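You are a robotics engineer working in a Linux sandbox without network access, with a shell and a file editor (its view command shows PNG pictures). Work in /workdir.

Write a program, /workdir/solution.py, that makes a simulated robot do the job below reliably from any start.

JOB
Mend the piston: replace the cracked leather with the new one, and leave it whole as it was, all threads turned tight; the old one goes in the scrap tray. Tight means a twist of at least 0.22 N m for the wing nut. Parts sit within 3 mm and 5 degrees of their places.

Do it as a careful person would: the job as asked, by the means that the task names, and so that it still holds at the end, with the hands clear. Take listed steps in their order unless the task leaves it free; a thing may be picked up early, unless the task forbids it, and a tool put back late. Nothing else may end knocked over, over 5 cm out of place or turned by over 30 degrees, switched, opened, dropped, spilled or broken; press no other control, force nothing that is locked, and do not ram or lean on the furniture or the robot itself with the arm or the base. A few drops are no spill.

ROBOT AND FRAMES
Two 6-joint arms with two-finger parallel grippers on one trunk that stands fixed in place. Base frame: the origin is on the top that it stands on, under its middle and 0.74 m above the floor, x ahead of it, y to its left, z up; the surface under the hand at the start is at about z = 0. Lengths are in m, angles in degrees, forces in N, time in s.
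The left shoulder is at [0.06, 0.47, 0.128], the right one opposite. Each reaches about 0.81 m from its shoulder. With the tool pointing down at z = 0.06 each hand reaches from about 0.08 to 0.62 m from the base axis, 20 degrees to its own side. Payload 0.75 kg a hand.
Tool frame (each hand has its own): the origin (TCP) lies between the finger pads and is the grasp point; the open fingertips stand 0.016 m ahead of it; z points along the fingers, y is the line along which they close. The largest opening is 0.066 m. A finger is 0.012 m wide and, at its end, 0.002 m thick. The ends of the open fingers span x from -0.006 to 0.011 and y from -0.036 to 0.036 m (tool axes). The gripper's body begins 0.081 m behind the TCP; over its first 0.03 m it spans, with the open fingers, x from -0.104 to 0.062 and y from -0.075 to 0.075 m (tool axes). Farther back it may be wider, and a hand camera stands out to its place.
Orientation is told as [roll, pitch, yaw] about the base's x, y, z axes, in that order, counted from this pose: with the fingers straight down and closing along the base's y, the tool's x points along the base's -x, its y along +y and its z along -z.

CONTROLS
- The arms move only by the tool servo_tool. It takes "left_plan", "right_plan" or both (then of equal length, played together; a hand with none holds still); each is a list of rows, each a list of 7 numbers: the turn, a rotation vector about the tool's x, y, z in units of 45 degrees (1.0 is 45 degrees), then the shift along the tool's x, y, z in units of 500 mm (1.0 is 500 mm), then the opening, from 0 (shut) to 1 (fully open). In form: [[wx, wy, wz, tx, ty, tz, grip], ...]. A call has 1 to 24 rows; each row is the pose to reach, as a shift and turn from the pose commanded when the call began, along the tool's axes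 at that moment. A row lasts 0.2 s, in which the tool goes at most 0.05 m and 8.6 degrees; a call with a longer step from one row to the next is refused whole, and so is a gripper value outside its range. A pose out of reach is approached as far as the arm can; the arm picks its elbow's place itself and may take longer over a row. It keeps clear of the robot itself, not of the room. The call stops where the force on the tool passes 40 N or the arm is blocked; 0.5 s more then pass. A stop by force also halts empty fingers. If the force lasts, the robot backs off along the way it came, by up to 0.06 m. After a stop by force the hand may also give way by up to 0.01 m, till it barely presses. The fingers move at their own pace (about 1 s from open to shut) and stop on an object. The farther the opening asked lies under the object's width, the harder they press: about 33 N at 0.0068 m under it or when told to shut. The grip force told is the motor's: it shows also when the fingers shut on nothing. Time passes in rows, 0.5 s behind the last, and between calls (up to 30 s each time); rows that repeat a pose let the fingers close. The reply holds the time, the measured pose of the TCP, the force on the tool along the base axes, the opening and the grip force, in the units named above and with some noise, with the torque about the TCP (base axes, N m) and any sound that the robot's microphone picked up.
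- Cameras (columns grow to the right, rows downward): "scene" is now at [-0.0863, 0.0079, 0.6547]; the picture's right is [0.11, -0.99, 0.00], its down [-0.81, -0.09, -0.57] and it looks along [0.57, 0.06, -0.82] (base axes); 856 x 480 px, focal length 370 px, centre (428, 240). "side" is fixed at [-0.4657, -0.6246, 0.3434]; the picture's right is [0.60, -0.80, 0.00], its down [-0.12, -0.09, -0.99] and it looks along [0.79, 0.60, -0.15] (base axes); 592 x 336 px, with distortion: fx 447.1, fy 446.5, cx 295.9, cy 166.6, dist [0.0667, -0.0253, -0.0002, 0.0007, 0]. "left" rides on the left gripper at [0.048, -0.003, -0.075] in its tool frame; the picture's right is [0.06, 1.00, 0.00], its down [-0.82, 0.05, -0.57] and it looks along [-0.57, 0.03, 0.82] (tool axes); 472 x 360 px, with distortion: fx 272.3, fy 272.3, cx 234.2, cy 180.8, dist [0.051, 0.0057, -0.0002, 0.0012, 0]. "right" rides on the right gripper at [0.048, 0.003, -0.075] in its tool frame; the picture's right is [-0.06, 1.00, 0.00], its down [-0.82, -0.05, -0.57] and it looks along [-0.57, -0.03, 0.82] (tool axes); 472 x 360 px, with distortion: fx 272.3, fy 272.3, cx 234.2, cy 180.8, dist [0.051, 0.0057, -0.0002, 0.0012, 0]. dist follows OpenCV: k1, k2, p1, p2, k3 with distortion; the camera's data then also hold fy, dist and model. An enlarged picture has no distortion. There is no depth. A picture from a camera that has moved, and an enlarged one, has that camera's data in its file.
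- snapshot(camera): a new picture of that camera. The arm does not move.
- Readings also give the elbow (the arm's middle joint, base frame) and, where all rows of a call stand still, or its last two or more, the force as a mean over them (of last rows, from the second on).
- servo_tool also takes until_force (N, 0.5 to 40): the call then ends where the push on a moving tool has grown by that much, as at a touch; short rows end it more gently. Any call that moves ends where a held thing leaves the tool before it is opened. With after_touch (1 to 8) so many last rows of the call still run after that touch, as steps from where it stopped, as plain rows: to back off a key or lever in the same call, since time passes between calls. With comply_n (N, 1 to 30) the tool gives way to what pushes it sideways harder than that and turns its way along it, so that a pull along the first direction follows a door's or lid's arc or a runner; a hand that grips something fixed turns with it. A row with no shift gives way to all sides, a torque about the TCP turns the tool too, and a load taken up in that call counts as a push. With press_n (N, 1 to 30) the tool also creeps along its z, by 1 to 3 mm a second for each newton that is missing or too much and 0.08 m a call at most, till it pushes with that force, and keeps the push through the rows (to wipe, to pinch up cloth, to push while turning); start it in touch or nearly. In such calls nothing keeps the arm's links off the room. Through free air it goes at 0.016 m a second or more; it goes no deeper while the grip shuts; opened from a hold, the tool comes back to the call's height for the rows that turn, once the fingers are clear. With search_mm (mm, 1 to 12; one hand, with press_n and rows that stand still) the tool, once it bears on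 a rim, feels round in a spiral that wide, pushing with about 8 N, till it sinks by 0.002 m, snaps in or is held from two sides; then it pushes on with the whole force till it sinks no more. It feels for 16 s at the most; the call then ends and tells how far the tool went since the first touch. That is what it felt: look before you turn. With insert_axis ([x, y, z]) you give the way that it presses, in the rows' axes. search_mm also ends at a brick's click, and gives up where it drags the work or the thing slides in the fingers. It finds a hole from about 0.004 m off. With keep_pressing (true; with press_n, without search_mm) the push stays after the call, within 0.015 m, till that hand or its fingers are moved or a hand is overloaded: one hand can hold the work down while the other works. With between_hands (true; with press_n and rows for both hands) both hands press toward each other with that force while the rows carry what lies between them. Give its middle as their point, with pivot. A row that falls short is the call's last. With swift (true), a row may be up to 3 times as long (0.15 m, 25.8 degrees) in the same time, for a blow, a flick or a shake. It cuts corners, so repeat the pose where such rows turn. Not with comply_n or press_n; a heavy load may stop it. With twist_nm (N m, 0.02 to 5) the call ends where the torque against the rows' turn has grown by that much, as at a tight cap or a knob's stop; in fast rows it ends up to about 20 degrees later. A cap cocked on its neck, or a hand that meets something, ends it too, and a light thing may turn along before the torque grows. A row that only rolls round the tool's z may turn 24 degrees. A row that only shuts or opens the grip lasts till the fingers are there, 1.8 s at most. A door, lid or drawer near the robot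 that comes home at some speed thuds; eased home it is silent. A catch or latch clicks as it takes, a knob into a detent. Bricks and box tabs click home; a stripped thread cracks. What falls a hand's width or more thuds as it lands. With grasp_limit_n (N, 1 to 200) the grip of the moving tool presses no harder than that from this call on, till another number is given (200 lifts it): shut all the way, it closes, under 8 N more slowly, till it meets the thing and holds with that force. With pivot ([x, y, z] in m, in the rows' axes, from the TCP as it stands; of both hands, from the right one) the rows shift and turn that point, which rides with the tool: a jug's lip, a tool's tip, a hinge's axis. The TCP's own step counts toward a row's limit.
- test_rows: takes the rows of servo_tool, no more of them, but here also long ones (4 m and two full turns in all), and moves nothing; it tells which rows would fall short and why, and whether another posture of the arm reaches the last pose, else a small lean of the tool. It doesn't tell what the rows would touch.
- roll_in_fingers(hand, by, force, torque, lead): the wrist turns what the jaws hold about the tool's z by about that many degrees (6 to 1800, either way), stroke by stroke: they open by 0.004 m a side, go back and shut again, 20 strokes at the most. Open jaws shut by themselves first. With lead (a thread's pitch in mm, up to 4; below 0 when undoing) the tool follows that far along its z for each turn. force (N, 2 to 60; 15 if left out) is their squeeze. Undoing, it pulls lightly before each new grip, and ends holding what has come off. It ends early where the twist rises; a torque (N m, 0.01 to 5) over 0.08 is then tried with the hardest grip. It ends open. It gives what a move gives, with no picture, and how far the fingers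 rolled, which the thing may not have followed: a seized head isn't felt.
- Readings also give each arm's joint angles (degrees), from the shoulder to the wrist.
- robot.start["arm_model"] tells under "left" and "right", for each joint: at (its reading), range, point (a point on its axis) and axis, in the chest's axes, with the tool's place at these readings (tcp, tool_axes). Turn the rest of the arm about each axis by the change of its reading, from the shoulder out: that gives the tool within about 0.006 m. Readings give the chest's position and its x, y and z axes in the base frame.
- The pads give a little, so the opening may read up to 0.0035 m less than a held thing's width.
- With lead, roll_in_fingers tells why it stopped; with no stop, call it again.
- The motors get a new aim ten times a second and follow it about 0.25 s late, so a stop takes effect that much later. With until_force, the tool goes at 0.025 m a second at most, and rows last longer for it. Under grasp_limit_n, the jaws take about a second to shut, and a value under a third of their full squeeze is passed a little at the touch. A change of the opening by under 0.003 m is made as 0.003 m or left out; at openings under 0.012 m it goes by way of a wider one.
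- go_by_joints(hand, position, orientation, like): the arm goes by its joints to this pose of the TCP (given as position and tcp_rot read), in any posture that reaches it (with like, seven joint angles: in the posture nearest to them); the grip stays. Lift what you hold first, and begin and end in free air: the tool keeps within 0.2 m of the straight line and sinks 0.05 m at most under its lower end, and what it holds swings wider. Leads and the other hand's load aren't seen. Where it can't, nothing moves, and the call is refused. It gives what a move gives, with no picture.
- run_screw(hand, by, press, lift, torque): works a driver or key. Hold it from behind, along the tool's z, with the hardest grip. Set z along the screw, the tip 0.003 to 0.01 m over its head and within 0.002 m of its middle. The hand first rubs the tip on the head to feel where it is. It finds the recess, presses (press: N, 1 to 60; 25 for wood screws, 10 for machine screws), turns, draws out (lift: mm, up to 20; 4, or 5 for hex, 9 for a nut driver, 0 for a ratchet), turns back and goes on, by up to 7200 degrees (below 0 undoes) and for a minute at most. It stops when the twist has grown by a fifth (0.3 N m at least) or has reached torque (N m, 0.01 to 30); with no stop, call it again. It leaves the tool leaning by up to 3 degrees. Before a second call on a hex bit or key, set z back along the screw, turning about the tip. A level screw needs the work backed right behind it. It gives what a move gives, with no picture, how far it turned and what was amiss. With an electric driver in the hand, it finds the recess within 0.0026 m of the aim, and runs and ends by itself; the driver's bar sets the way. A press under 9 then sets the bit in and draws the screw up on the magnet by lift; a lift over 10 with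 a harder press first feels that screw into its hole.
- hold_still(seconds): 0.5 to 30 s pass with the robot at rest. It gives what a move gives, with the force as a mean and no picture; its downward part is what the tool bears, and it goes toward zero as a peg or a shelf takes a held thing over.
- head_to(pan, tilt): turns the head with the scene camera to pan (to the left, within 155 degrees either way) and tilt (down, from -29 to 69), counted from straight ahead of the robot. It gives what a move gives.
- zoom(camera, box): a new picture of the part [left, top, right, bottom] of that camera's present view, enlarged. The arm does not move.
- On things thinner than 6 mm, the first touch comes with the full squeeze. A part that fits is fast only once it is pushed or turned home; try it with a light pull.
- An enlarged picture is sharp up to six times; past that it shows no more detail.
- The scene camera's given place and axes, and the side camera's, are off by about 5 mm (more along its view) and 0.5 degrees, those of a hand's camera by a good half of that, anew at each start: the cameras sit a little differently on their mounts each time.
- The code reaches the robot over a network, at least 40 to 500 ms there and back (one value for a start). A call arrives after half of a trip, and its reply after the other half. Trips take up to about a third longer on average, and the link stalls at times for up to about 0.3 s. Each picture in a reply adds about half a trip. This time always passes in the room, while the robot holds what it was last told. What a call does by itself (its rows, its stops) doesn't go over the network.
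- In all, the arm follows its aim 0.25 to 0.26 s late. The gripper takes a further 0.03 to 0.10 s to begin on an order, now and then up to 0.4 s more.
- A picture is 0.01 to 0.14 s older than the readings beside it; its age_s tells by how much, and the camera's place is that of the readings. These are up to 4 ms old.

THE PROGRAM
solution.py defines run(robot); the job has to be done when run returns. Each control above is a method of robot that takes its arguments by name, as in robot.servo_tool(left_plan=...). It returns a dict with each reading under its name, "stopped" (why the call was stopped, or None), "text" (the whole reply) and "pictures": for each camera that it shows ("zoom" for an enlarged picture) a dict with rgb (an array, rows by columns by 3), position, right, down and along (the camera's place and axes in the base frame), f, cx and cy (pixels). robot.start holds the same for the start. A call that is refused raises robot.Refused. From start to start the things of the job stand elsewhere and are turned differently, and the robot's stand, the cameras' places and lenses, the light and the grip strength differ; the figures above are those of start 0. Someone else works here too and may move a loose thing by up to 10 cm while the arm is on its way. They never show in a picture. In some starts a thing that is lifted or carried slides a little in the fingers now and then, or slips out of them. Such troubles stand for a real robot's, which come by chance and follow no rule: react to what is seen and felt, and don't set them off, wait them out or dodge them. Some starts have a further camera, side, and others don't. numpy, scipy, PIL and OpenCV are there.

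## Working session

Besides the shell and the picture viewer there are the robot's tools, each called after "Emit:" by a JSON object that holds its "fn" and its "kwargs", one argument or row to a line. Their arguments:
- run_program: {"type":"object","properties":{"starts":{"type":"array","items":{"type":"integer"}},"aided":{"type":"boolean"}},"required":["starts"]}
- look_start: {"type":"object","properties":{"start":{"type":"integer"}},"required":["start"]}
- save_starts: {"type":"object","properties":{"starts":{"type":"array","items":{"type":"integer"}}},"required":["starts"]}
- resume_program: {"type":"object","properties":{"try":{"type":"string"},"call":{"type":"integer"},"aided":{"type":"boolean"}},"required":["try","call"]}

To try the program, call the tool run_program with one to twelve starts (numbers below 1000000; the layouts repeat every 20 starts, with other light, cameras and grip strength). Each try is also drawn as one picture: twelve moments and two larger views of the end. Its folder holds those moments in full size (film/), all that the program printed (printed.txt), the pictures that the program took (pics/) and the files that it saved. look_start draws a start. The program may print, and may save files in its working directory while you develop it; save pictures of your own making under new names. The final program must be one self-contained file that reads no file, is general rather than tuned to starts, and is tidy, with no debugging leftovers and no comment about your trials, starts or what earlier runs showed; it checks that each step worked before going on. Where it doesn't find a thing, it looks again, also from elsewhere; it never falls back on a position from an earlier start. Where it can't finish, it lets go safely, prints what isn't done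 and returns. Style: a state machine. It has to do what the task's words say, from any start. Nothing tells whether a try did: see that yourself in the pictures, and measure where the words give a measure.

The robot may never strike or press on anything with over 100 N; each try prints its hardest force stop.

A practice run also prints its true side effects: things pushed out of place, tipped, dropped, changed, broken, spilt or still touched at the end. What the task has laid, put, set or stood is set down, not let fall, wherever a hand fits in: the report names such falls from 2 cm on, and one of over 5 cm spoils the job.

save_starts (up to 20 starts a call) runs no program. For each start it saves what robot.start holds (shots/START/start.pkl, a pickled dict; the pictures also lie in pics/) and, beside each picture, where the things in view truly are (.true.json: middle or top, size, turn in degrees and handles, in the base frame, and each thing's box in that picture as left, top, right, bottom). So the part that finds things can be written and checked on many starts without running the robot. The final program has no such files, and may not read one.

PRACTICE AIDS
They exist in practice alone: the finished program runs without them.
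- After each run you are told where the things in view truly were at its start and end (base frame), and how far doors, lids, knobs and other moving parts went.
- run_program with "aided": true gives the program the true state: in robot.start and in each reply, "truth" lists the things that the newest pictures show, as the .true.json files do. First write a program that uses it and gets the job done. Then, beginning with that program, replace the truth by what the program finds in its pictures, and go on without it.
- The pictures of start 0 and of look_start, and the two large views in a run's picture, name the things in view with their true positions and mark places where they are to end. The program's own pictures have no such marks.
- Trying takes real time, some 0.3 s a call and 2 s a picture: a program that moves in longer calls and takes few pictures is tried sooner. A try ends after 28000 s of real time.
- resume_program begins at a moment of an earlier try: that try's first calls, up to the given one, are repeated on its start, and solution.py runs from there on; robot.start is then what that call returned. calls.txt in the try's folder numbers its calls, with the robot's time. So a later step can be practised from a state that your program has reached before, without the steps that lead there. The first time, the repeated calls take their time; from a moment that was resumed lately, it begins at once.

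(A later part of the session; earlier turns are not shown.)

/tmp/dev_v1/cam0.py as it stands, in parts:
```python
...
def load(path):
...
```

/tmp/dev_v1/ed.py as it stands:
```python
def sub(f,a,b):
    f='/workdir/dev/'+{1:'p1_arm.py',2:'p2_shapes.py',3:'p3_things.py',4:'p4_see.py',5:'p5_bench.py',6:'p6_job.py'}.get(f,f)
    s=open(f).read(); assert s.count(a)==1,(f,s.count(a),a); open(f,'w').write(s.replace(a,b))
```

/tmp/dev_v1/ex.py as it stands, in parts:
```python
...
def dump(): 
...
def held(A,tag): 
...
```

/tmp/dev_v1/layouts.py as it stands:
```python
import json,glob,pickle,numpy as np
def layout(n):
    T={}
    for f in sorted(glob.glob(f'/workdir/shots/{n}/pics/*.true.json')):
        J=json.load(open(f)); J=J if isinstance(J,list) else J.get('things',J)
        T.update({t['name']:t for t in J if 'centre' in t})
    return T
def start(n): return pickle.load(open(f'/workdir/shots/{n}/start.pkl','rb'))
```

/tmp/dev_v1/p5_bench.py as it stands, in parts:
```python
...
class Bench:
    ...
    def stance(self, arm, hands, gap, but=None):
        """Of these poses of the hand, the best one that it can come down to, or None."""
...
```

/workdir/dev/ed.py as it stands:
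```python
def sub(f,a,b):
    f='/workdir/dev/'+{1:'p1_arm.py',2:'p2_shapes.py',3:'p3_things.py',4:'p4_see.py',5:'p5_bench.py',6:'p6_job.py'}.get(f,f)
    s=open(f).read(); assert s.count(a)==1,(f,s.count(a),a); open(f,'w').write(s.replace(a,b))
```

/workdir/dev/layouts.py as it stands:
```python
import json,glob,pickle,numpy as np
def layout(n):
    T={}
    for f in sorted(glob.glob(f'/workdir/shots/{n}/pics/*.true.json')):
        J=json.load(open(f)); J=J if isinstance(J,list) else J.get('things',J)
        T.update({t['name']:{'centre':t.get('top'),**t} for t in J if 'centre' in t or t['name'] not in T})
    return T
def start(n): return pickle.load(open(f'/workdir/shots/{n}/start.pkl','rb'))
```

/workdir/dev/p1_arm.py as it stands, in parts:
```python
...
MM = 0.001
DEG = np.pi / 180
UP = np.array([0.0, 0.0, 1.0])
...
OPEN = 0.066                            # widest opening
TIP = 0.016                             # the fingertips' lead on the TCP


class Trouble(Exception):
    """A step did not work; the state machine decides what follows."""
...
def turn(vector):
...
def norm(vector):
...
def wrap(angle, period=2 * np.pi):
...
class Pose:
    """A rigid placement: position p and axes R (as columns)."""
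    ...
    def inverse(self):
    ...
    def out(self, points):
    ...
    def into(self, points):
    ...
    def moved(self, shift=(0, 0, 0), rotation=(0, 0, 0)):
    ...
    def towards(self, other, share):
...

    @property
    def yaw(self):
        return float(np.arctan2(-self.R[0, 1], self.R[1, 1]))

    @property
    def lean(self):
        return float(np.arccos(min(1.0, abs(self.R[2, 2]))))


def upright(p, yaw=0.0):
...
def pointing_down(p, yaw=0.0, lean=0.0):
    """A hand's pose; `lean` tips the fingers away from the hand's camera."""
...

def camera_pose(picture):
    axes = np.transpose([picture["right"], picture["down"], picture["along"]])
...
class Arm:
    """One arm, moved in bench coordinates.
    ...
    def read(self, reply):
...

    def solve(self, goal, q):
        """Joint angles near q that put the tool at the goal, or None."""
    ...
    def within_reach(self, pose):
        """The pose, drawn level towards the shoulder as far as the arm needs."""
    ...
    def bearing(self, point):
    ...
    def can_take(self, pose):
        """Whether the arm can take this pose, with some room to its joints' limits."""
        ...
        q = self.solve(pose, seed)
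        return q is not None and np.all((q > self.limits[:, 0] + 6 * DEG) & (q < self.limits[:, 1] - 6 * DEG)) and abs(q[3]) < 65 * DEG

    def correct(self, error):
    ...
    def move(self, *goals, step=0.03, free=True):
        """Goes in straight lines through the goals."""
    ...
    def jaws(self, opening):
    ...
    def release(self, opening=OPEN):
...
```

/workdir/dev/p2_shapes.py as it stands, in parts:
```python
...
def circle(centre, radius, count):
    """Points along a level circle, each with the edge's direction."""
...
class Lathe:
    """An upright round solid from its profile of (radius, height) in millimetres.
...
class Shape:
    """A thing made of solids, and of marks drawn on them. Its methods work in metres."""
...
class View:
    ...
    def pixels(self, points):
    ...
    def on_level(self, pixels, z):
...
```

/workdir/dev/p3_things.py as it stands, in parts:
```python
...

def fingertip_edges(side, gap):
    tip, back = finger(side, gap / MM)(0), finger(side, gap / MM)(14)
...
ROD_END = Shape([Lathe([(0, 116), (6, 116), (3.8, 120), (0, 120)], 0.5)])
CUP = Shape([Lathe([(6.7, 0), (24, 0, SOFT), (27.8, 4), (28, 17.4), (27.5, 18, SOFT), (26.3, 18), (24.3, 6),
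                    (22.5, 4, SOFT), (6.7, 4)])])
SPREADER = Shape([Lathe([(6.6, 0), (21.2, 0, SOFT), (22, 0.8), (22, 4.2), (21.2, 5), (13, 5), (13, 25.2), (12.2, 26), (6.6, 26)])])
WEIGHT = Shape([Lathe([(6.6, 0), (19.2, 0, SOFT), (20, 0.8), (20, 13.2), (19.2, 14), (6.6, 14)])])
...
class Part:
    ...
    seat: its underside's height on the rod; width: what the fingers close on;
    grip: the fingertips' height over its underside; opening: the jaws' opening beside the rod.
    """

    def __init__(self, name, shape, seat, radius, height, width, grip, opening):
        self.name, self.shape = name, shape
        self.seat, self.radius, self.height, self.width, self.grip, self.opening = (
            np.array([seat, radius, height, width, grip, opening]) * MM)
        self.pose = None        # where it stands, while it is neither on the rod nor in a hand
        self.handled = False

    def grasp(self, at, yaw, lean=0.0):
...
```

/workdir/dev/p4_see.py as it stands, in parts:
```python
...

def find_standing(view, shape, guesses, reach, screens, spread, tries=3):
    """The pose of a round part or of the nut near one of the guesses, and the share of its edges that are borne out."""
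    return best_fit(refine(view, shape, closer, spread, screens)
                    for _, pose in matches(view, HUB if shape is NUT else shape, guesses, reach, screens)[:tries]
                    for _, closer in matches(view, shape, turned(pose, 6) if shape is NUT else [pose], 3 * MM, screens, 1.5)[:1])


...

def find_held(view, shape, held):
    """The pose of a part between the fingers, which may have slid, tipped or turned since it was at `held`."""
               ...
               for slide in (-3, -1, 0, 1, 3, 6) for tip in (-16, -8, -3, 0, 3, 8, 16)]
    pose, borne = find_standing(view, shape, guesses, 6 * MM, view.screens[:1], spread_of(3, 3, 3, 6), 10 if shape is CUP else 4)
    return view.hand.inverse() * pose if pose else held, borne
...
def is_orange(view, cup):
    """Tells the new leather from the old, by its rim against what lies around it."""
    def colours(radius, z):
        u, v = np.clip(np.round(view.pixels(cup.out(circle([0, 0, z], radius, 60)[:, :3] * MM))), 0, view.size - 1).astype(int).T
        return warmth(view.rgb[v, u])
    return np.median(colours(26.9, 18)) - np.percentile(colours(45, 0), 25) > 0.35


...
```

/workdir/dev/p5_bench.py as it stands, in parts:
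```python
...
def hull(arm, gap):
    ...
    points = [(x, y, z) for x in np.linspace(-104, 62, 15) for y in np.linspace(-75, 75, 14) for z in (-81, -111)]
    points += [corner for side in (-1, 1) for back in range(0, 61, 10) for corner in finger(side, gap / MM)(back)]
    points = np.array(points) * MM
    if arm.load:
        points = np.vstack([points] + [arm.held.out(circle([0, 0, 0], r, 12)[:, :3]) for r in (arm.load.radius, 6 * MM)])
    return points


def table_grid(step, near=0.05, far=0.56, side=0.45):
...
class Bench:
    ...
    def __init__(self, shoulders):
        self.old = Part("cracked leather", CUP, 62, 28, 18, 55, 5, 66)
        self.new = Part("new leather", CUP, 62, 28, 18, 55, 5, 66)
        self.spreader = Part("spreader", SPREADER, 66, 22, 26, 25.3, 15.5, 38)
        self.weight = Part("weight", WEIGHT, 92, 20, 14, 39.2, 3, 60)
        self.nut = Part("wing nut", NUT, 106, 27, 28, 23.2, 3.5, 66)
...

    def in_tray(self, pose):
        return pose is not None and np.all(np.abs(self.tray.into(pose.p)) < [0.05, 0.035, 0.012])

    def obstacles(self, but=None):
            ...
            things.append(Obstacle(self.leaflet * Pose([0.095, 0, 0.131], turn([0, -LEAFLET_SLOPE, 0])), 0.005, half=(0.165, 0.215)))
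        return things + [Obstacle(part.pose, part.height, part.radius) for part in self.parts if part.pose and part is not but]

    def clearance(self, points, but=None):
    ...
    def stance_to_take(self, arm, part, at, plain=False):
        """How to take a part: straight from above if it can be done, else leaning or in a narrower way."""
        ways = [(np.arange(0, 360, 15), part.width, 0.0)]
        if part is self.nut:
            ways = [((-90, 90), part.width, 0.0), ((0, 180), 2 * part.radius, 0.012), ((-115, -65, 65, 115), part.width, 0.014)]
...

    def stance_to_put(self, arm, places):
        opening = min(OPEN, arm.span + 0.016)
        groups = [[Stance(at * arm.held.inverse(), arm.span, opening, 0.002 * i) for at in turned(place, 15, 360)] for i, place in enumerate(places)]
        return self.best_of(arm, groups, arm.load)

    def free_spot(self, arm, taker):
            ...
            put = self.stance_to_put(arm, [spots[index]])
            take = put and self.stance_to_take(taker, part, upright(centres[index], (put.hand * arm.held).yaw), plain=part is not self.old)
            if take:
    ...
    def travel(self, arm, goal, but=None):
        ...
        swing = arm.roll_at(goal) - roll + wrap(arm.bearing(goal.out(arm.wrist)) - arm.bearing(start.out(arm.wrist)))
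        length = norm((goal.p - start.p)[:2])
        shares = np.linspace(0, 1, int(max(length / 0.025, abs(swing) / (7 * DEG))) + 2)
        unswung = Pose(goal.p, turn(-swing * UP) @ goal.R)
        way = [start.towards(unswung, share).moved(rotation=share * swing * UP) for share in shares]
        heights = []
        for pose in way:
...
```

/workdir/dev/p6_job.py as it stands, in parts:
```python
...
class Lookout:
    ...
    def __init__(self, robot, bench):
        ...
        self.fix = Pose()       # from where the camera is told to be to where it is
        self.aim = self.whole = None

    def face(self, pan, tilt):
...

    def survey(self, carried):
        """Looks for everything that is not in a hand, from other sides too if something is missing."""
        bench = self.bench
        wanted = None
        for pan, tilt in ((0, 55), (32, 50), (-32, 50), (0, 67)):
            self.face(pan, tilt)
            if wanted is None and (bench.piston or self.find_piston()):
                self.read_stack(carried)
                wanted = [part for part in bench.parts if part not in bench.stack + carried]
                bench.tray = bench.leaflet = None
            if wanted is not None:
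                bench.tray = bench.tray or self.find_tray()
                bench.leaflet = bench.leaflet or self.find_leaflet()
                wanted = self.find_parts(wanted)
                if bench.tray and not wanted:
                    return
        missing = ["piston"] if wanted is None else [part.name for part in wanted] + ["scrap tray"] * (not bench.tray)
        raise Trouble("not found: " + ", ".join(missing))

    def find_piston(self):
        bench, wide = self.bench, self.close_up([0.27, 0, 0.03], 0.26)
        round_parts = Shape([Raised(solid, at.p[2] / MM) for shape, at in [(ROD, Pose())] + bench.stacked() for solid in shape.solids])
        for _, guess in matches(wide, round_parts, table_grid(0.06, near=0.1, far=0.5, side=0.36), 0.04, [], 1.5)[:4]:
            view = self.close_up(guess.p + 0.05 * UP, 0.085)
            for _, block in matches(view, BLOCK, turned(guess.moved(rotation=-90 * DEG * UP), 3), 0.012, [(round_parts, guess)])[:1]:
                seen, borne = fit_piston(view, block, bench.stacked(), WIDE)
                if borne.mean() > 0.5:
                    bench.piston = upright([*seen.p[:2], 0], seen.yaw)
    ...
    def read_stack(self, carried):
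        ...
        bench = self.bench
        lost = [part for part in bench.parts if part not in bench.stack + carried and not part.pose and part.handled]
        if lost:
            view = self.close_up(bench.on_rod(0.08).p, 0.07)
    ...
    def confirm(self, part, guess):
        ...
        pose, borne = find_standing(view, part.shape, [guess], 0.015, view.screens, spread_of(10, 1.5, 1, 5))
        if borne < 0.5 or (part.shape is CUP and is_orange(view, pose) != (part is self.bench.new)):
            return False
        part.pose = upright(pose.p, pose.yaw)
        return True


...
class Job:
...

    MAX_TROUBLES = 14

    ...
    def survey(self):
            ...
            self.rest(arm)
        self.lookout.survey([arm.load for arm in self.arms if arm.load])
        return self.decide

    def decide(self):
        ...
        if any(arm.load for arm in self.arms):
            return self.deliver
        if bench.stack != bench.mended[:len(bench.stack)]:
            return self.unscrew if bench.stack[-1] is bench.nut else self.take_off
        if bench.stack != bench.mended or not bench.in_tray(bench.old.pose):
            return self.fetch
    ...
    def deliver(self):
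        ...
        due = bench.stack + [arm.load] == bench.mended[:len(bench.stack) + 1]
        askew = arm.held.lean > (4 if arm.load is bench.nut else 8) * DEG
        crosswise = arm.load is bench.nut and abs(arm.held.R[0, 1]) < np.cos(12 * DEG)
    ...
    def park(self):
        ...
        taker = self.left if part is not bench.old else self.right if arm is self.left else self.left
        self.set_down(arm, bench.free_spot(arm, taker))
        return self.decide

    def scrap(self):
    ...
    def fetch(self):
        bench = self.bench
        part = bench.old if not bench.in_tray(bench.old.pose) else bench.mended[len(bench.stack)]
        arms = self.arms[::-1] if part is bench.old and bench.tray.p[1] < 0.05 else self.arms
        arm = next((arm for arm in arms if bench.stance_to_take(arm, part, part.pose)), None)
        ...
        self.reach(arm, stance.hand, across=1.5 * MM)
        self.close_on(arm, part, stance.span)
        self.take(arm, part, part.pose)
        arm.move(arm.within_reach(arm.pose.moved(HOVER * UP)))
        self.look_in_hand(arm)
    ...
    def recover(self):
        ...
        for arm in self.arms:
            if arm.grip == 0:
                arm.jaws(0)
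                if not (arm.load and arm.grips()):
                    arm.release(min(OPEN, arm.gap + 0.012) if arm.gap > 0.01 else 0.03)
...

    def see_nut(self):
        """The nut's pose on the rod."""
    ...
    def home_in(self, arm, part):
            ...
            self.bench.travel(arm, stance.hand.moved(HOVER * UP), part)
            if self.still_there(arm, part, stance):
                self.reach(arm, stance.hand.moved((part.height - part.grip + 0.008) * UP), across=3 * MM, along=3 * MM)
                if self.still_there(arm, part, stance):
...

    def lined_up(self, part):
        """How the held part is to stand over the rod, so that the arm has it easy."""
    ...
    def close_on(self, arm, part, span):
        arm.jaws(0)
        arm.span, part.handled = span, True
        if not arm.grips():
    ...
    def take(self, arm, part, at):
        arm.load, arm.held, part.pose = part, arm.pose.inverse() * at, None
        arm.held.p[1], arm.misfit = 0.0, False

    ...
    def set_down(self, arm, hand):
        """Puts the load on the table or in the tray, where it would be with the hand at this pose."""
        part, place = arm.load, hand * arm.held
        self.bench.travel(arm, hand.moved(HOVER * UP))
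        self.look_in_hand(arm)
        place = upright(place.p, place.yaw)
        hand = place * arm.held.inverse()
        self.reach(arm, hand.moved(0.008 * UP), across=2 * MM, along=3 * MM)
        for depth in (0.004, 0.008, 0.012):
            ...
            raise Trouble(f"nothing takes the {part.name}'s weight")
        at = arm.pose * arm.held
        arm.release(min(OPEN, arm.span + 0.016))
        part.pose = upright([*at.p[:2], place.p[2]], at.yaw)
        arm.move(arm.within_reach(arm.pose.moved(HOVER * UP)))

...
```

```bash
cd /workdir/dev; python3 - <<'E'
from ed import sub
# ---- arm
sub(1,'''TIP = 0.016                             # the fingertips' lead on the TCP
''','''TIP = 0.016                             # the fingertips' lead on the TCP
LEANS = (-38 * DEG, 50 * DEG)           # how far a hand can lean before its body meets the table
''')
sub(1,'''        return float(np.arccos(min(1.0, abs(self.R[2, 2]))))
''','''        """The angle of the z axis to the vertical, whichever way it points."""
        return float(np.arccos(min(1.0, abs(self.R[2, 2]))))

    @property
    def tumbled(self):
        return self.R[2, 2] < np.cos(7 * DEG)
''')
sub(1,'''def camera_pose(picture):''','''def tilt_left(held):
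    """By how much a part held like this is still tilted when the hand leans all it can to bring it upright."""
    lean = np.arctan2(-held.R[0, 2], -held.R[2, 2])
    return float(lean - np.clip(lean, *LEANS))


def camera_pose(picture):''')
sub(1,'''    def solve(self, goal, q):''','''    @property
    def footing(self):
        """The ground under the load as it is set down, in the tool's frame."""
        shape, R = self.load.shape, turn([0, -tilt_left(self.held), 0]) @ self.held.R
        middle = self.held.out(shape.middle)
        return Pose(middle + ((self.held.out(shape.skin) - middle) @ R[:, 2]).min() * R[:, 2], R)

    def solve(self, goal, q):''')
sub(1,'''        return q is not None and np.all((q > self.limits[:, 0] + 6 * DEG) & (q < self.limits[:, 1] - 6 * DEG)) and abs(q[3]) < 65 * DEG
''','''        return (q is not None and np.all((q > self.limits[:, 0] + 6 * DEG) & (q < self.limits[:, 1] - 6 * DEG))
                and abs(q[3]) < 70 * DEG and q[4] > 15 * DEG)
''')
# ---- things
sub(3,'''CUP = Shape([Lathe([(6.7, 0), (24, 0, SOFT), (27.8, 4), (28, 17.4), (27.5, 18, SOFT), (26.3, 18), (24.3, 6),
                    (22.5, 4, SOFT), (6.7, 4)])])
''','''CUP_PROFILE = [(6.7, 0), (24, 0, SOFT), (27.8, 4), (28, 17.4), (27.5, 18, SOFT), (26.3, 18), (24.3, 6), (22.5, 4, SOFT), (6.7, 4)]
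CUP = Shape([Lathe(CUP_PROFILE)])
OVERTURNED_CUP = Shape([Lathe([(r, 18 - z, *rest) for r, z, *rest in CUP_PROFILE[::-1]])])
''')
sub(3,'''def fingertip_edges(side, gap):''','''def pinched(points, margin):
    """The width of what the fingers would meet among these points, were they larger by the margin."""
    x, back = points[:, 0] / MM, (TIP - points[:, 2]) / MM
    (far, _, _), (near, _, _) = finger(1, 0)(back)[:2]
    met = np.min([back, x - far, near - x], axis=0) > -margin / MM
    return float(np.ptp(points[met, 1])) if met.any() else 0.0


def fingertip_edges(side, gap):''')
sub(3,'''    grip: the fingertips' height over its underside; opening: the jaws' opening beside the rod.
    """

    def __init__(self, name, shape, seat, radius, height, width, grip, opening):
        self.name, self.shape = name, shape
''','''    grip: the fingertips' height over its underside; opening: the jaws' opening beside the rod;
    overturned: its shape the other way up, if it serves as well like that.
    """

    def __init__(self, name, shape, seat, radius, height, width, grip, opening, overturned=None):
        self.name, self.shape, self.overturned = name, shape, overturned
''')
sub(3,'''        self.handled = False
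''','''        self.last = None        # where a hand last had it

    @property
    def middle(self):
        return self.pose.out(self.shape.middle)

    @property
    def top(self):
        return self.pose.out(self.shape.skin)[:, 2].max()

    def seen_at(self, pose):
        if self.overturned and pose.R[2, 2] < -0.1:
            self.shape, self.overturned = self.overturned, self.shape
            pose = pose * Pose(self.height * UP, turn([np.pi, 0, 0]))
        self.pose = pose if pose.tumbled else upright(pose.p, pose.yaw)
''')
# ---- seeing
sub(4,'''def find_standing(view, shape, guesses, reach, screens, spread, tries=3):
    """The pose of a round part or of the nut near one of the guesses, and the share of its edges that are borne out."""
    return best_fit(refine(view, shape, closer, spread, screens)
                    for _, pose in matches(view, HUB if shape is NUT else shape, guesses, reach, screens)[:tries]
                    for _, closer in matches(view, shape, turned(pose, 6) if shape is NUT else [pose], 3 * MM, screens, 1.5)[:1])
''','''def find_standing(view, shape, guesses, reach, screens, spread, tries=3, spin=90):
    """The pose of a round part or of the nut near one of the guesses, and the share of its edges that are borne out.

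    The nut may be turned by up to `spin` degrees.
    """
    spins = [upright([0, 0, 0], angle * DEG) for angle in (range(-spin, spin, 6) if shape is NUT else [0])]
    return best_fit(refine(view, shape, closer, spread, screens)
                    for _, pose in matches(view, HUB if shape is NUT else shape, guesses, reach, screens)[:tries]
                    for _, closer in matches(view, shape, [pose * spin for spin in spins], 3 * MM, screens, 1.5)[:1])
''')
sub(4,'''10 if shape is CUP else 4)''','''10 if shape is CUP else 4, 36)''')
sub(4,'''    """Tells the new leather from the old, by its rim against what lies around it."""
    def colours(radius, z):
        u, v = np.clip(np.round(view.pixels(cup.out(circle([0, 0, z], radius, 60)[:, :3] * MM))), 0, view.size - 1).astype(int).T
        return warmth(view.rgb[v, u])
    return np.median(colours(26.9, 18)) - np.percentile(colours(45, 0), 25) > 0.35
''','''    """Tells the new leather from the old, by its colour against what lies around it."""
    def colours(points):
        u, v = np.clip(np.round(view.pixels(points)), 0, view.size - 1).astype(int).T
        return warmth(view.rgb[v, u])
    around_it = circle(cup.out(CUP.middle), 0.05, 60)[:, :3]
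    return np.median(colours(cup.out(CUP.skin))) - np.percentile(colours(around_it), 25) > 0.35
''')
# ---- bench
sub(5,'''    points += [corner for side''','''    points += [tuple(point[:3]) for z in np.linspace(-150, arm.wrist[2] / MM - 40, 4) for point in circle([0, 0, z], 55, 12)]
    points += [corner for side''')
sub(5,'''    if arm.load:
        points = np.vstack([points] + [arm.held.out(circle([0, 0, 0], r, 12)[:, :3]) for r in (arm.load.radius, 6 * MM)])
    return points
''','''    if arm.load:
        rings = [circle([0, 0, z], radius, 12)[:, :3] for z in (0, arm.load.height) for radius in (arm.load.radius, 6 * MM)]
        points = np.vstack([points, arm.held.out(np.vstack(rings))])
    return points
''')
sub(5,'''CUP, 62, 28, 18, 55, 5, 66)
        self.new''','''CUP, 62, 28, 18, 55, 5, 66, OVERTURNED_CUP)
        self.new''')
sub(5,'39.2, 3, 60)','39.2, 3, 60, WEIGHT)')
sub(5,'''< [0.05, 0.035, 0.012])
''','''< [0.065, 0.05, 0.012])

    def astray(self):
        """The topmost of the parts that have tumbled or lie where they must not, or None."""
        parts = [part for part in self.parts if part.pose and
                 (part is not self.old if self.in_tray(part.pose) else part.pose.tumbled or part.pose.p[2] > 0.01)]
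        return max(parts, key=lambda part: part.middle[2], default=None)
''')
sub(5,'''        return things + [Obstacle(part.pose, part.height, part.radius) for part in self.parts if part.pose and part is not but]
''','''        return things + [Obstacle(upright(part.middle), part.radius if part.pose.tumbled else part.height / 2, part.radius)
                         for part in self.parts if part.pose and part is not but]
''')
sub(5,'''        ways = [(np.arange(0, 360, 15), part.width, 0.0)]
''','''        if at.tumbled:
            return self.stance_to_right(arm, part, at)
        ways = [(np.arange(0, 360, 15), part.width, 0.0)]
''')
sub(5,'''    def stance_to_put(self, arm, places):
        opening = min(OPEN, arm.span + 0.016)
        groups = [[Stance(at * arm.held.inverse(), arm.span, opening, 0.002 * i) for at in turned(place, 15, 360)] for i, place in enumerate(places)]
''','''    def stance_to_right(self, arm, part, at):
        """How to take a tumbled part, across its axis, so that it can be set down as nearly upright as may be."""
        skin, stances = at.out(part.shape.skin), []
        yaws = np.arctan2(at.R[1, 2], at.R[0, 2]) + np.arange(0, 360, 180 if at.lean > 12 * DEG else 30) * DEG
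        for yaw, lean, height, depth in product(yaws, np.arange(-35, 46, 10) * DEG, np.arange(3 * MM, part.height, 3 * MM), (7 * MM, 12 * MM)):
            pinch = pointing_down(at.out(height * UP), yaw, lean)
            room = pinch.p[2] - skin[:, 2].min() - MM - 5.5 * MM * np.sin(abs(lean))
            hand = pinch * Pose([-2.5 * MM, 0, min(depth, room / np.cos(lean)) - TIP])
            points = hand.into(skin)
            span = pinched(points, -1.5 * MM)
            if span > 0.02 and pinched(points, 2.5 * MM) < span + 1.5 * MM:
                cost = 0.025 * abs(tilt_left(hand.inverse() * at)) + 0.003 * abs(lean) + 0.1 * (part.height - height + depth)
                stances += [Stance(hand, span - MM, min(OPEN, np.ptp(points[:, 1]) + room), cost + 0.002 * (room < 0.01)) for room in (0.02, 0.008)]
        return self.best_of(arm, [[stance] for stance in sorted(stances, key=lambda stance: stance.cost)], part)

    def stance_to_put(self, arm, places):
        opening, hand = min(OPEN, arm.span + 0.016), arm.footing.inverse()
        groups = [[Stance(at * hand, arm.span, opening, 0.002 * i) for at in turned(place, 15, 360)] for i, place in enumerate(places)]
''')
sub(5,'(put.hand * arm.held).yaw','(put.hand * arm.footing).yaw')
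sub(5,'''        length = norm((goal.p - start.p)[:2])
        shares = np.linspace(0, 1, int(max(length / 0.025, abs(swing) / (7 * DEG))) + 2)
        unswung = Pose(goal.p, turn(-swing * UP) @ goal.R)
        way = [start.towards(unswung, share).moved(rotation=share * swing * UP) for share in shares]
''','''        length = norm((goal.p - start.p)[:2])
        shares = np.linspace(0, 1, int(max(length / 0.025, abs(swing) / (7 * DEG))) + 2)
        way = [pointing_down(start.p + share * (goal.p - start.p), start.yaw + share * swing) for share in shares]
        way, shares = [start] + way + [goal], np.r_[0, shares, 1]
''')
E
python3 - <<'E'
import sys; sys.path.insert(0,'/workdir/dev')
from p6_job import *; from layouts import *
class R: pass
r=R(); r.start=start(0); a=Arm(r,'left'); print(a.wrist,a.limits/DEG,a.stretch)
for s in (CUP,OVERTURNED_CUP,SPREADER,WEIGHT,NUT): print(len(s.skin),s.skin.min(0)*1e3,s.skin.max(0)*1e3,s.middle*1e3)
E
```

```text
[-6.25199660e-05 -2.23935634e-05 -1.99715437e-01] [[-175.  175.]
 [-104.   70.]
 [   2.  178.]
 [-175.  175.]
 [-105.  126.]
 [-175.  175.]] 0.59860169990138
5400 [-27.6 -27.6   0.3] [27.6 27.6 17.1] [-1.73472348e-15 -1.73472348e-15  8.70000000e+00]
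5424 [-27.6 -27.6   0.3] [27.6 27.6 17.1] [-1.73472348e-15 -1.73472348e-15  8.70000000e+00]
3688 [-21.6 -21.6   0.3] [21.6 21.6 25.5] [-1.73472348e-15 -1.73472348e-15  1.29000000e+01]
2712 [-19.2 -19.2   0.3] [19.2 19.2 13.5] [-1.73472348e-15 -1.73472348e-15  6.90000000e+00]
2206 [-12.  -26.4   0.3] [12.  26.4 26.7] [-1.73472348e-15 -3.46944695e-15  1.35000000e+01]
```

```bash
cd /workdir/dev; python3 - <<'E'
from ed import sub
sub(3,'''        self.last = None        # where a hand last had it
''','''        self.last = None        # where it was last seen or held
''')
sub(3,'''        self.pose = pose if pose.tumbled else upright(pose.p, pose.yaw)
''','''        self.pose, self.last = pose if pose.tumbled else upright(pose.p, pose.yaw), pose.p
''')
sub(5,'''    def in_tray(self, pose):''','''    def screens(self, but):
        """What may hide this part from a camera."""
        return piston_members(self.piston, self.stacked()) + [(part.shape, part.pose) for part in self.parts if part.pose and part is not but]

    def in_tray(self, pose):''')
sub(6,'''        self.aim = self.whole = None
''','''        self.aim = self.whole = self.first = None
''')
s=open('p6_job.py').read()
a=s.index('    def survey(self, carried):'); b=s.index('    def find_piston(self):')
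s=s[:a]+'''    def survey(self, carried):
        """Looks for everything that is not in a hand, from other sides too if something is missing.

        Gives the parts that are not found standing, and those that may have tumbled.
        """
        bench = self.bench
        wanted = None
        for pan, tilt in ((0, 55), (32, 50), (-32, 50), (0, 67)):
            self.face(pan, tilt)
            if wanted is None and (bench.piston or self.find_piston()):
                self.first = self.first or self.whole
                self.read_stack(carried)
                loose = [part for part in bench.parts if part not in bench.stack + carried]
                fallen = [part for part in loose if (part.pose.tumbled if part.pose else part.last is not None)]
                wanted = [part for part in loose if part not in fallen]
                bench.tray = bench.leaflet = None
            if wanted is not None:
                bench.tray = bench.tray or self.find_tray()
                bench.leaflet = bench.leaflet or self.find_leaflet()
                wanted = self.find_parts(wanted)
                if bench.tray and not wanted:
                    break
        if wanted is None or not bench.tray:
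            raise Trouble(f"the {'piston' if wanted is None else 'scrap tray'} is not found")
        return fallen + wanted

'''+s[b:]
open('p6_job.py','w').write(s)
sub(6,'''        lost = [part for part in bench.parts if part not in bench.stack + carried and not part.pose and part.handled]
''','''        lost = [part for part in bench.parts if part not in carried and not part.pose and part.last is not None
                and all(part.seat > under.seat for under in bench.stack)]
''')
sub(6,'''        if borne < 0.5 or (part.shape is CUP and is_orange(view, pose) != (part is self.bench.new)):
            return False
        part.pose = upright(pose.p, pose.yaw)
        return True
''','''        if borne < 0.5 or not self.could_be(part, view, pose):
            return False
        part.seen_at(upright(pose.p, pose.yaw))
        return True

    def could_be(self, part, view, pose):
        """Whether a match is of the right colour, and not one of the other things."""
        bench, middle = self.bench, pose.out(part.shape.middle)
        others = [bench.on_rod(0.058).p] + [at.out(shape.middle) for shape, at in bench.screens(part)[2:]]
        return (min(norm(middle - other) for other in others) > 0.012
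                and (part not in (bench.old, bench.new) or is_orange(view, pose) == (part is bench.new)))

    def likely_spots(self, part):
        """Spots on the table, on the block and on the stack at which a lost part may lie; the likeliest first."""
        bench = self.bench
        self.face(0, 55)
        view, block = self.whole, Obstacle(bench.piston, 0.1, half=(0.04, 0.06))
        pixels = np.vstack([changed_places(self.first, view), view.pixels(bench.on_rod(ROD_TIP).p)])
        known = [other.middle for other in bench.parts if other.pose and other is not part]
        spots = [spot - 0.012 * UP for spot in view.on_level(pixels, 0.012)
                 if block.distance(spot) > -0.005 and bench.clearance(spot[None], part) > -0.02]
        spots += [spot - 0.012 * UP for spot in view.on_level(pixels, 0.042) if block.distance(spot) < 0.01]
        spots = [spot for i, spot in enumerate(spots) if all(norm(spot - other) > 0.02 for other in known + spots[:i])]
        last = bench.piston.p if part.last is None else part.last
        return sorted(spots + [bench.on_rod(0.1).p], key=lambda spot: norm((spot - last)[:2]))

    def search(self, part, spots, look):
        """Tries these spots for a part that may lie in any way; `look` gives a view of one. Tells whether it is found."""
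        fits = []
        for spot in spots:
            view = look(spot + 0.015 * UP, 0.065)
            pose, borne = find_lying(view, part.shape, lying(part.shape, spot), 0.03, view.screens + self.bench.screens(part))
            if borne > 0.6 and self.could_be(part, view, pose):
                fits.append((grounded(view, part.shape, pose), borne))
                if borne > 0.72:
                    break
        if fits:
            part.seen_at(best_fit(fits)[0])
        return bool(fits)
''')
sub(4,'''def find_held(view''','''def grounded(view, shape, pose):
    """The pose, slid along the line of sight onto the table or the block if it is about level with one."""
    lowest, ray = pose.out(shape.skin)[:, 2].min(), view.pose.p - pose.p
    rise = (0.0 if lowest < 0.015 else 0.03) - lowest
    return pose.moved(ray * rise / ray[2]) if rise > -0.012 else pose


def find_held(view''')
sub(6,'''        self.lookout.survey([arm.load for arm in self.arms if arm.load])
        return self.decide
''','''        lookout = self.lookout
        for part in lookout.survey([arm.load for arm in self.arms if arm.load]):
            part.pose, spots = None, lookout.likely_spots(part)
            if not (lookout.search(part, spots[:10], lookout.close_up) or lookout.search(part, spots[:4], self.peer_at)):
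                self.troubles += self.MAX_TROUBLES // 4
                raise Trouble(f"the {part.name} is not found")
        return self.decide
''')
sub(6,'MAX_TROUBLES = 14','MAX_TROUBLES = 20')
sub(6,'''            return self.deliver
        if bench.stack != bench.mended[:len''','''            return self.deliver
        if bench.astray():
            return self.fetch
        if bench.stack != bench.mended[:len''')
sub(6,'''arm.held.lean > (4 if arm.load is bench.nut else 8) * DEG''','''-arm.held.R[2, 2] < np.cos((4 if arm.load is bench.nut else 8) * DEG)''')
sub(6,'''        self.set_down(arm, bench.free_spot(arm, taker))
        return self.decide
''','''        self.set_down(arm, bench.free_spot(arm, taker))
        return self.decide if part.pose else self.survey
''')
sub(6,'''        part = bench.old if not bench.in_tray(bench.old.pose) else bench.mended[len(bench.stack)]
''','''        part = bench.astray() or (bench.mended[len(bench.stack)] if bench.in_tray(bench.old.pose) else bench.old)
''')
sub(6,'''        self.close_on(arm, part, stance.span)
        self.take(arm, part, part.pose)
''','''        at, part.pose = part.pose, None
        self.close_on(arm, part, stance.span)
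        self.take(arm, part, at)
''')
sub(6,'''            if arm.grip == 0:
                arm.jaws(0)
''','''            if arm.load:
                arm.load.last = arm.pose.p
            if arm.grip == 0:
                arm.jaws(0)
''')
sub(6,'''    def see_nut(self):''','''    def peer_at(self, centre, radius):
        """The left hand's view of a place from above."""
        arm = self.left
        self.make_ready(arm)
        above = pointing_down([*centre[:2], max(OVER_ROD, centre[2] + 0.09)], arm.bearing(centre))
        self.bench.travel(arm, arm.within_reach(above))
        if not arm.load:
            arm.jaws(OPEN)
        return hand_view(arm, centre, radius)

    def see_nut(self):''')
s=open('p6_job.py').read()
a=s.index('            if self.still_there(arm, part, stance):\n                self.reach(arm, stance.hand.moved((part.height'); b=s.index('    def lined_up(')
s=s[:a]+'''            over = part.top - stance.hand.out(TIP * UP)[2]
            if self.still_there(arm, part, stance):
                self.reach(arm, stance.hand.moved((over + 0.008) * UP), across=3 * MM, along=3 * MM)
                if self.still_there(arm, part, stance):
                    self.reach(arm, stance.hand.moved((over + 0.003) * UP), across=1.2 * MM, along=2.5 * MM)
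                    return stance
                arm.move(arm.within_reach(arm.pose.moved(0.03 * UP)))
        raise Trouble(f"the {part.name} does not keep still")

    def still_there(self, arm, part, stance):
        """Looks at the part and moves the stance with it. False if it is so far off as to need a new stance."""
        before, middle, view = part.pose, part.middle, hand_view(arm, part.middle, 0.055)
        if before.tumbled:
            guesses = [before.moved(z * UP) for z in (-0.012, 0, 0.012)]
            pose, borne = find_lying(view, part.shape, guesses, 0.025, view.screens + self.bench.screens(part))
        else:
            pose, borne = find_standing(view, part.shape, around(before, 0.018, 1), 0.011, view.screens, spread_of(10, 3, 1, 5))
        if borne < 0.5:
            raise Trouble(f"the {part.name} is not where it was")
        if before.tumbled:
            part.seen_at(pose)
            swing = np.cross(before.R[:, 2], part.pose.R[:, 2])
        else:
            swing = wrap(pose.yaw - before.yaw, np.pi) * (part.shape is NUT) * UP
            part.seen_at(upright(pose.p, before.yaw + swing[2]))
        stance.hand = Pose(part.middle, turn(swing)) * stance.hand.moved(-middle)
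        return norm(part.middle - middle) < 0.012 and norm(swing) < 12 * DEG and norm(swing[:2]) < 4 * DEG

'''+s[b:]
open('p6_job.py','w').write(s)
sub(6,'arm.span, part.handled = span, True','arm.span, part.last = span, arm.pose.p')
sub(6,'''        arm.load, arm.held, part.pose = part, arm.pose.inverse() * at, None
''','''        arm.load, arm.held = part, arm.pose.inverse() * at
''')
sub(6,'''        part, place = arm.load, hand * arm.held
        self.bench.travel(arm, hand.moved(HOVER * UP))
        self.look_in_hand(arm)
        place = upright(place.p, place.yaw)
        hand = place * arm.held.inverse()
''','''        part, place = arm.load, hand * arm.footing
        self.bench.travel(arm, hand.moved(HOVER * UP))
        self.look_in_hand(arm)
        hand = place * arm.footing.inverse()
''')
sub(6,'''        at = arm.pose * arm.held
        arm.release(min(OPEN, arm.span + 0.016))
        part.pose = upright([*at.p[:2], place.p[2]], at.yaw)
''','''        at = arm.pose * arm.footing
        arm.release(min(OPEN, arm.span + 0.016))
        part.seen_at(upright([*at.p[:2], place.p[2]], at.yaw))
        if abs(tilt_left(arm.held)) > 12 * DEG:
            part.pose = None
''')
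E
cat > t_right.py <<'E'
from t_lying import *
from layouts import start
class Rb: pass
def arms(n):
    r=Rb(); r.start=start(n); return [Arm(r,s) for s in ('left','right')]
def plan(A,b,part):
    t0=time.time()
    for arm in A:
        s=b.stance_to_take(arm,part,part.pose)
        if s: break
    else: return 'NO STANCE'
    at=part.pose; arm.load,arm.held,arm.span=part,s.hand.inverse()*at,s.span; part.pose=None
    lean=np.arctan2(-s.hand.R[2,0],-s.hand.R[2,2])
    out=f'{arm.side} lean {lean/DEG:.0f} span {s.span*1e3:.1f} open {s.opening*1e3:.0f} pinch {at.into(s.hand.out([.0025,0,.01]))[2]*1e3:.0f} tipz {s.hand.out([.0025,0,TIP])[2]*1e3:.1f} left {tilt_left(arm.held)/DEG:.0f} merit {s.merit*1e3:.0f} t {time.time()-t0:.1f}'
    try: h=b.free_spot(arm,A[0]); out+=f' put {(h*arm.footing).p[:2]*1e3} tipz {h.out([0,0,TIP])[2]*1e3:.0f} tilt {np.arccos((h*arm.held).R[2,2].clip(-1,1))/DEG:.0f} t {time.time()-t0:.1f}'
    except Trouble as e: out+=' NO SPOT'
    arm.load=None; part.pose=at; return out
if __name__=='__main__':
  for d,D,R,b,P in cases(RUNS):
    A=arms(int(d[9:])); b.robot=Bench([a.shoulder for a in A]).robot
    for e in D['things']:
        t=e['truth']; c=np.array(t['centre']); part=P[e['name']]
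        if not(t['tilt']>3 or .015<c[2]<.068): continue
        f=f'/tmp/fit_{d}_{part.name}.pkl'
        if not os.path.exists(f):
            v=R[e['hand']]['view']; scr=piston_members(b.piston,b.stacked())+[(fingers(e['gap']),v.hand)]
            pose,_=find_lying(v,part.shape,lying(part.shape,np.r_[c[:2],0 if c[2]<.03 else .03 if c[2]<.07 else .1]),.022,scr); pose=grounded(v,part.shape,pose); pickle.dump((pose.p,pose.R),open(f,'wb'))
        part.seen_at(Pose(*pickle.load(open(f,'rb'))))
        print(d[9:],part.name,t['tilt'],plan(A,b,part),flush=True); part.pose=None
E
OMP_NUM_THREADS=1 python3 t_right.py
```

```text
2 new leather 22 left lean 25 span 54.1 open 66 pinch 17 tipz 19.1 left 0 merit 14 t 0.3 put [180. 165.] tipz 15 tilt 0 t 0.4
3 weight 41 left lean 5 span 37.8 open 59 pinch 11 tipz 116.0 left 0 merit 19 t 0.0 put [285. 195.] tipz 5 tilt 0 t 0.4
3 wing nut 90 NO STANCE
4 spreader 162 left lean -35 span 42.4 open 63 pinch 4 tipz 19.3 left 111 merit -44 t 0.9 put [270. 150.] tipz 18 tilt 111 t 1.0
4 weight 55 left lean 25 span 37.4 open 58 pinch 11 tipz 46.1 left 0 merit 10 t 0.2 put [270. 150.] tipz 4 tilt 0 t 0.3
6 cracked leather 180 left lean -0 span 55.0 open 66 pinch 11 tipz 7.1 left 0 merit 22 t 0.0 put [240. 270.] tipz 5 tilt 0 t 0.2
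6 wing nut 127 NO STANCE
7 new leather 20 NO STANCE
7 wing nut 90 NO STANCE
9 cracked leather 180 left lean -0 span 55.0 open 66 pinch 11 tipz 5.2 left 0 merit 8 t 0.1 put [270. 150.] tipz 5 tilt 0 t 0.2
11 spreader 112 left lean -35 span 24.8 open 63 pinch 24 tipz 7.1 left 26 merit 6 t 0.1 put [330. 180.] tipz 28 tilt 26 t 0.2
11 wing nut 90 left lean -35 span 52.0 open 66 pinch 26 tipz 6.2 left 6 merit 9 t 0.2 put [330. 195.] tipz 25 tilt 6 t 0.2
12 cracked leather 180 left lean -0 span 55.0 open 66 pinch 11 tipz 5.9 left 0 merit 22 t 0.0 put [ 90. 165.] tipz 5 tilt 0 t 0.1
12 wing nut 0 left lean -0 span 54.0 open 66 pinch 10 tipz 33.4 left 0 merit -10 t 0.1 put [ 90. 165.] tipz 3 tilt 0 t 0.2
13 wing nut 90 left lean 35 span 51.8 open 61 pinch 26 tipz 6.5 left -16 merit 6 t 0.2 put [315. 195.] tipz 22 tilt 16 t 0.2
```

```bash
cd /workdir/dev; cat > t_why.py <<'E'
from t_right import *
for d,D,R,b,P in cases(['019_start3','019_start6','019_start7']):
    A=arms(int(d[9:])); b.robot=Bench([a.shoulder for a in A]).robot
    for name in ('wing nut','new leather'):
        f=f'/tmp/fit_{d}_{name}.pkl'
        if not os.path.exists(f): continue
        part=P[name]; part.seen_at(Pose(*pickle.load(open(f,'rb')))); skin=part.pose.out(part.shape.skin)
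        print(d,name,'rel',(part.middle-b.piston.p)*1e3,'axis',part.pose.R[:,2],'gaps',[round(o.distance(skin).min()*1e3) for o in b.obstacles(part) if o.distance(skin).min()<.05])
        got=[]; b.best_of=lambda arm,groups,but: got.extend(g[0] for g in groups); b.stance_to_take(A[0],part,part.pose); del b.best_of
        rows={}
        for s in got:
            lean=round(np.arctan2(-s.hand.R[2,0],-s.hand.R[2,2])/DEG); pts=hull(A[0],s.opening)
            c=b.clearance(np.vstack([s.hand.moved(z*UP).out(pts) for z in (0,.022,.045)]),part); k=(round(s.hand.yaw/DEG),lean)
            rows[k]=max(rows.get(k,(-99,)),(round(c*1e3),[bool(a.can_take(s.hand)) for a in A]))
        print('  ',len(got),sorted(rows.items(),key=lambda r:-r[1][0])[:6]); part.pose=None
E
OMP_NUM_THREADS=1 python3 t_why.py; python3 -c "
from PIL import Image
im=Image.open('/workdir/pics/hand.png'); print(im.size)"
```

```text
019_start3 wing nut rel [103.04  -2.99  12.09] axis [1.   0.02 0.  ] gaps [50, 2]
   404 [((-179, 5), (1, [True, False])), ((1, 15), (1, [True, False])), ((1, -35), (0, [False, False])), ((-179, 45), (0, [False, False])), ((1, -25), (0, [False, False])), ((-179, 35), (0, [False, False]))]
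019_start6 wing nut rel [65.51 19.93 10.29] axis [ 0.6  -0.52 -0.6 ] gaps [8, 24, 42, 49]
   270 [((139, 15), (1, [True, False])), ((-41, -35), (0, [True, False])), ((139, 45), (0, [False, False])), ((-41, -25), (0, [True, False])), ((139, 35), (0, [True, False])), ((-41, -15), (0, [True, False]))]
019_start7 wing nut rel [-67.11 -26.65  12.24] axis [-0.28  0.96 -0.  ] gaps [4, 22, 40, 18]
   224 [((106, 45), (-1, [False, False])), ((-74, 45), (-4, [False, False])), ((106, -35), (-5, [False, True])), ((-74, 5), (-5, [True, True])), ((-74, -35), (-6, [False, True])), ((106, 5), (-7, [False, True]))]
019_start7 new leather rel [11.82 96.5  16.15] axis [ 0.33 -0.09  0.94] gaps [8, 45, 41]
   432 [((-15, -5), (0, [True, False])), ((-15, 5), (0, [True, True])), ((165, -5), (0, [True, True])), ((165, 5), (0, [True, False])), ((-15, -15), (0, [True, False])), ((-15, 15), (0, [True, True]))]
(1600, 735)
```

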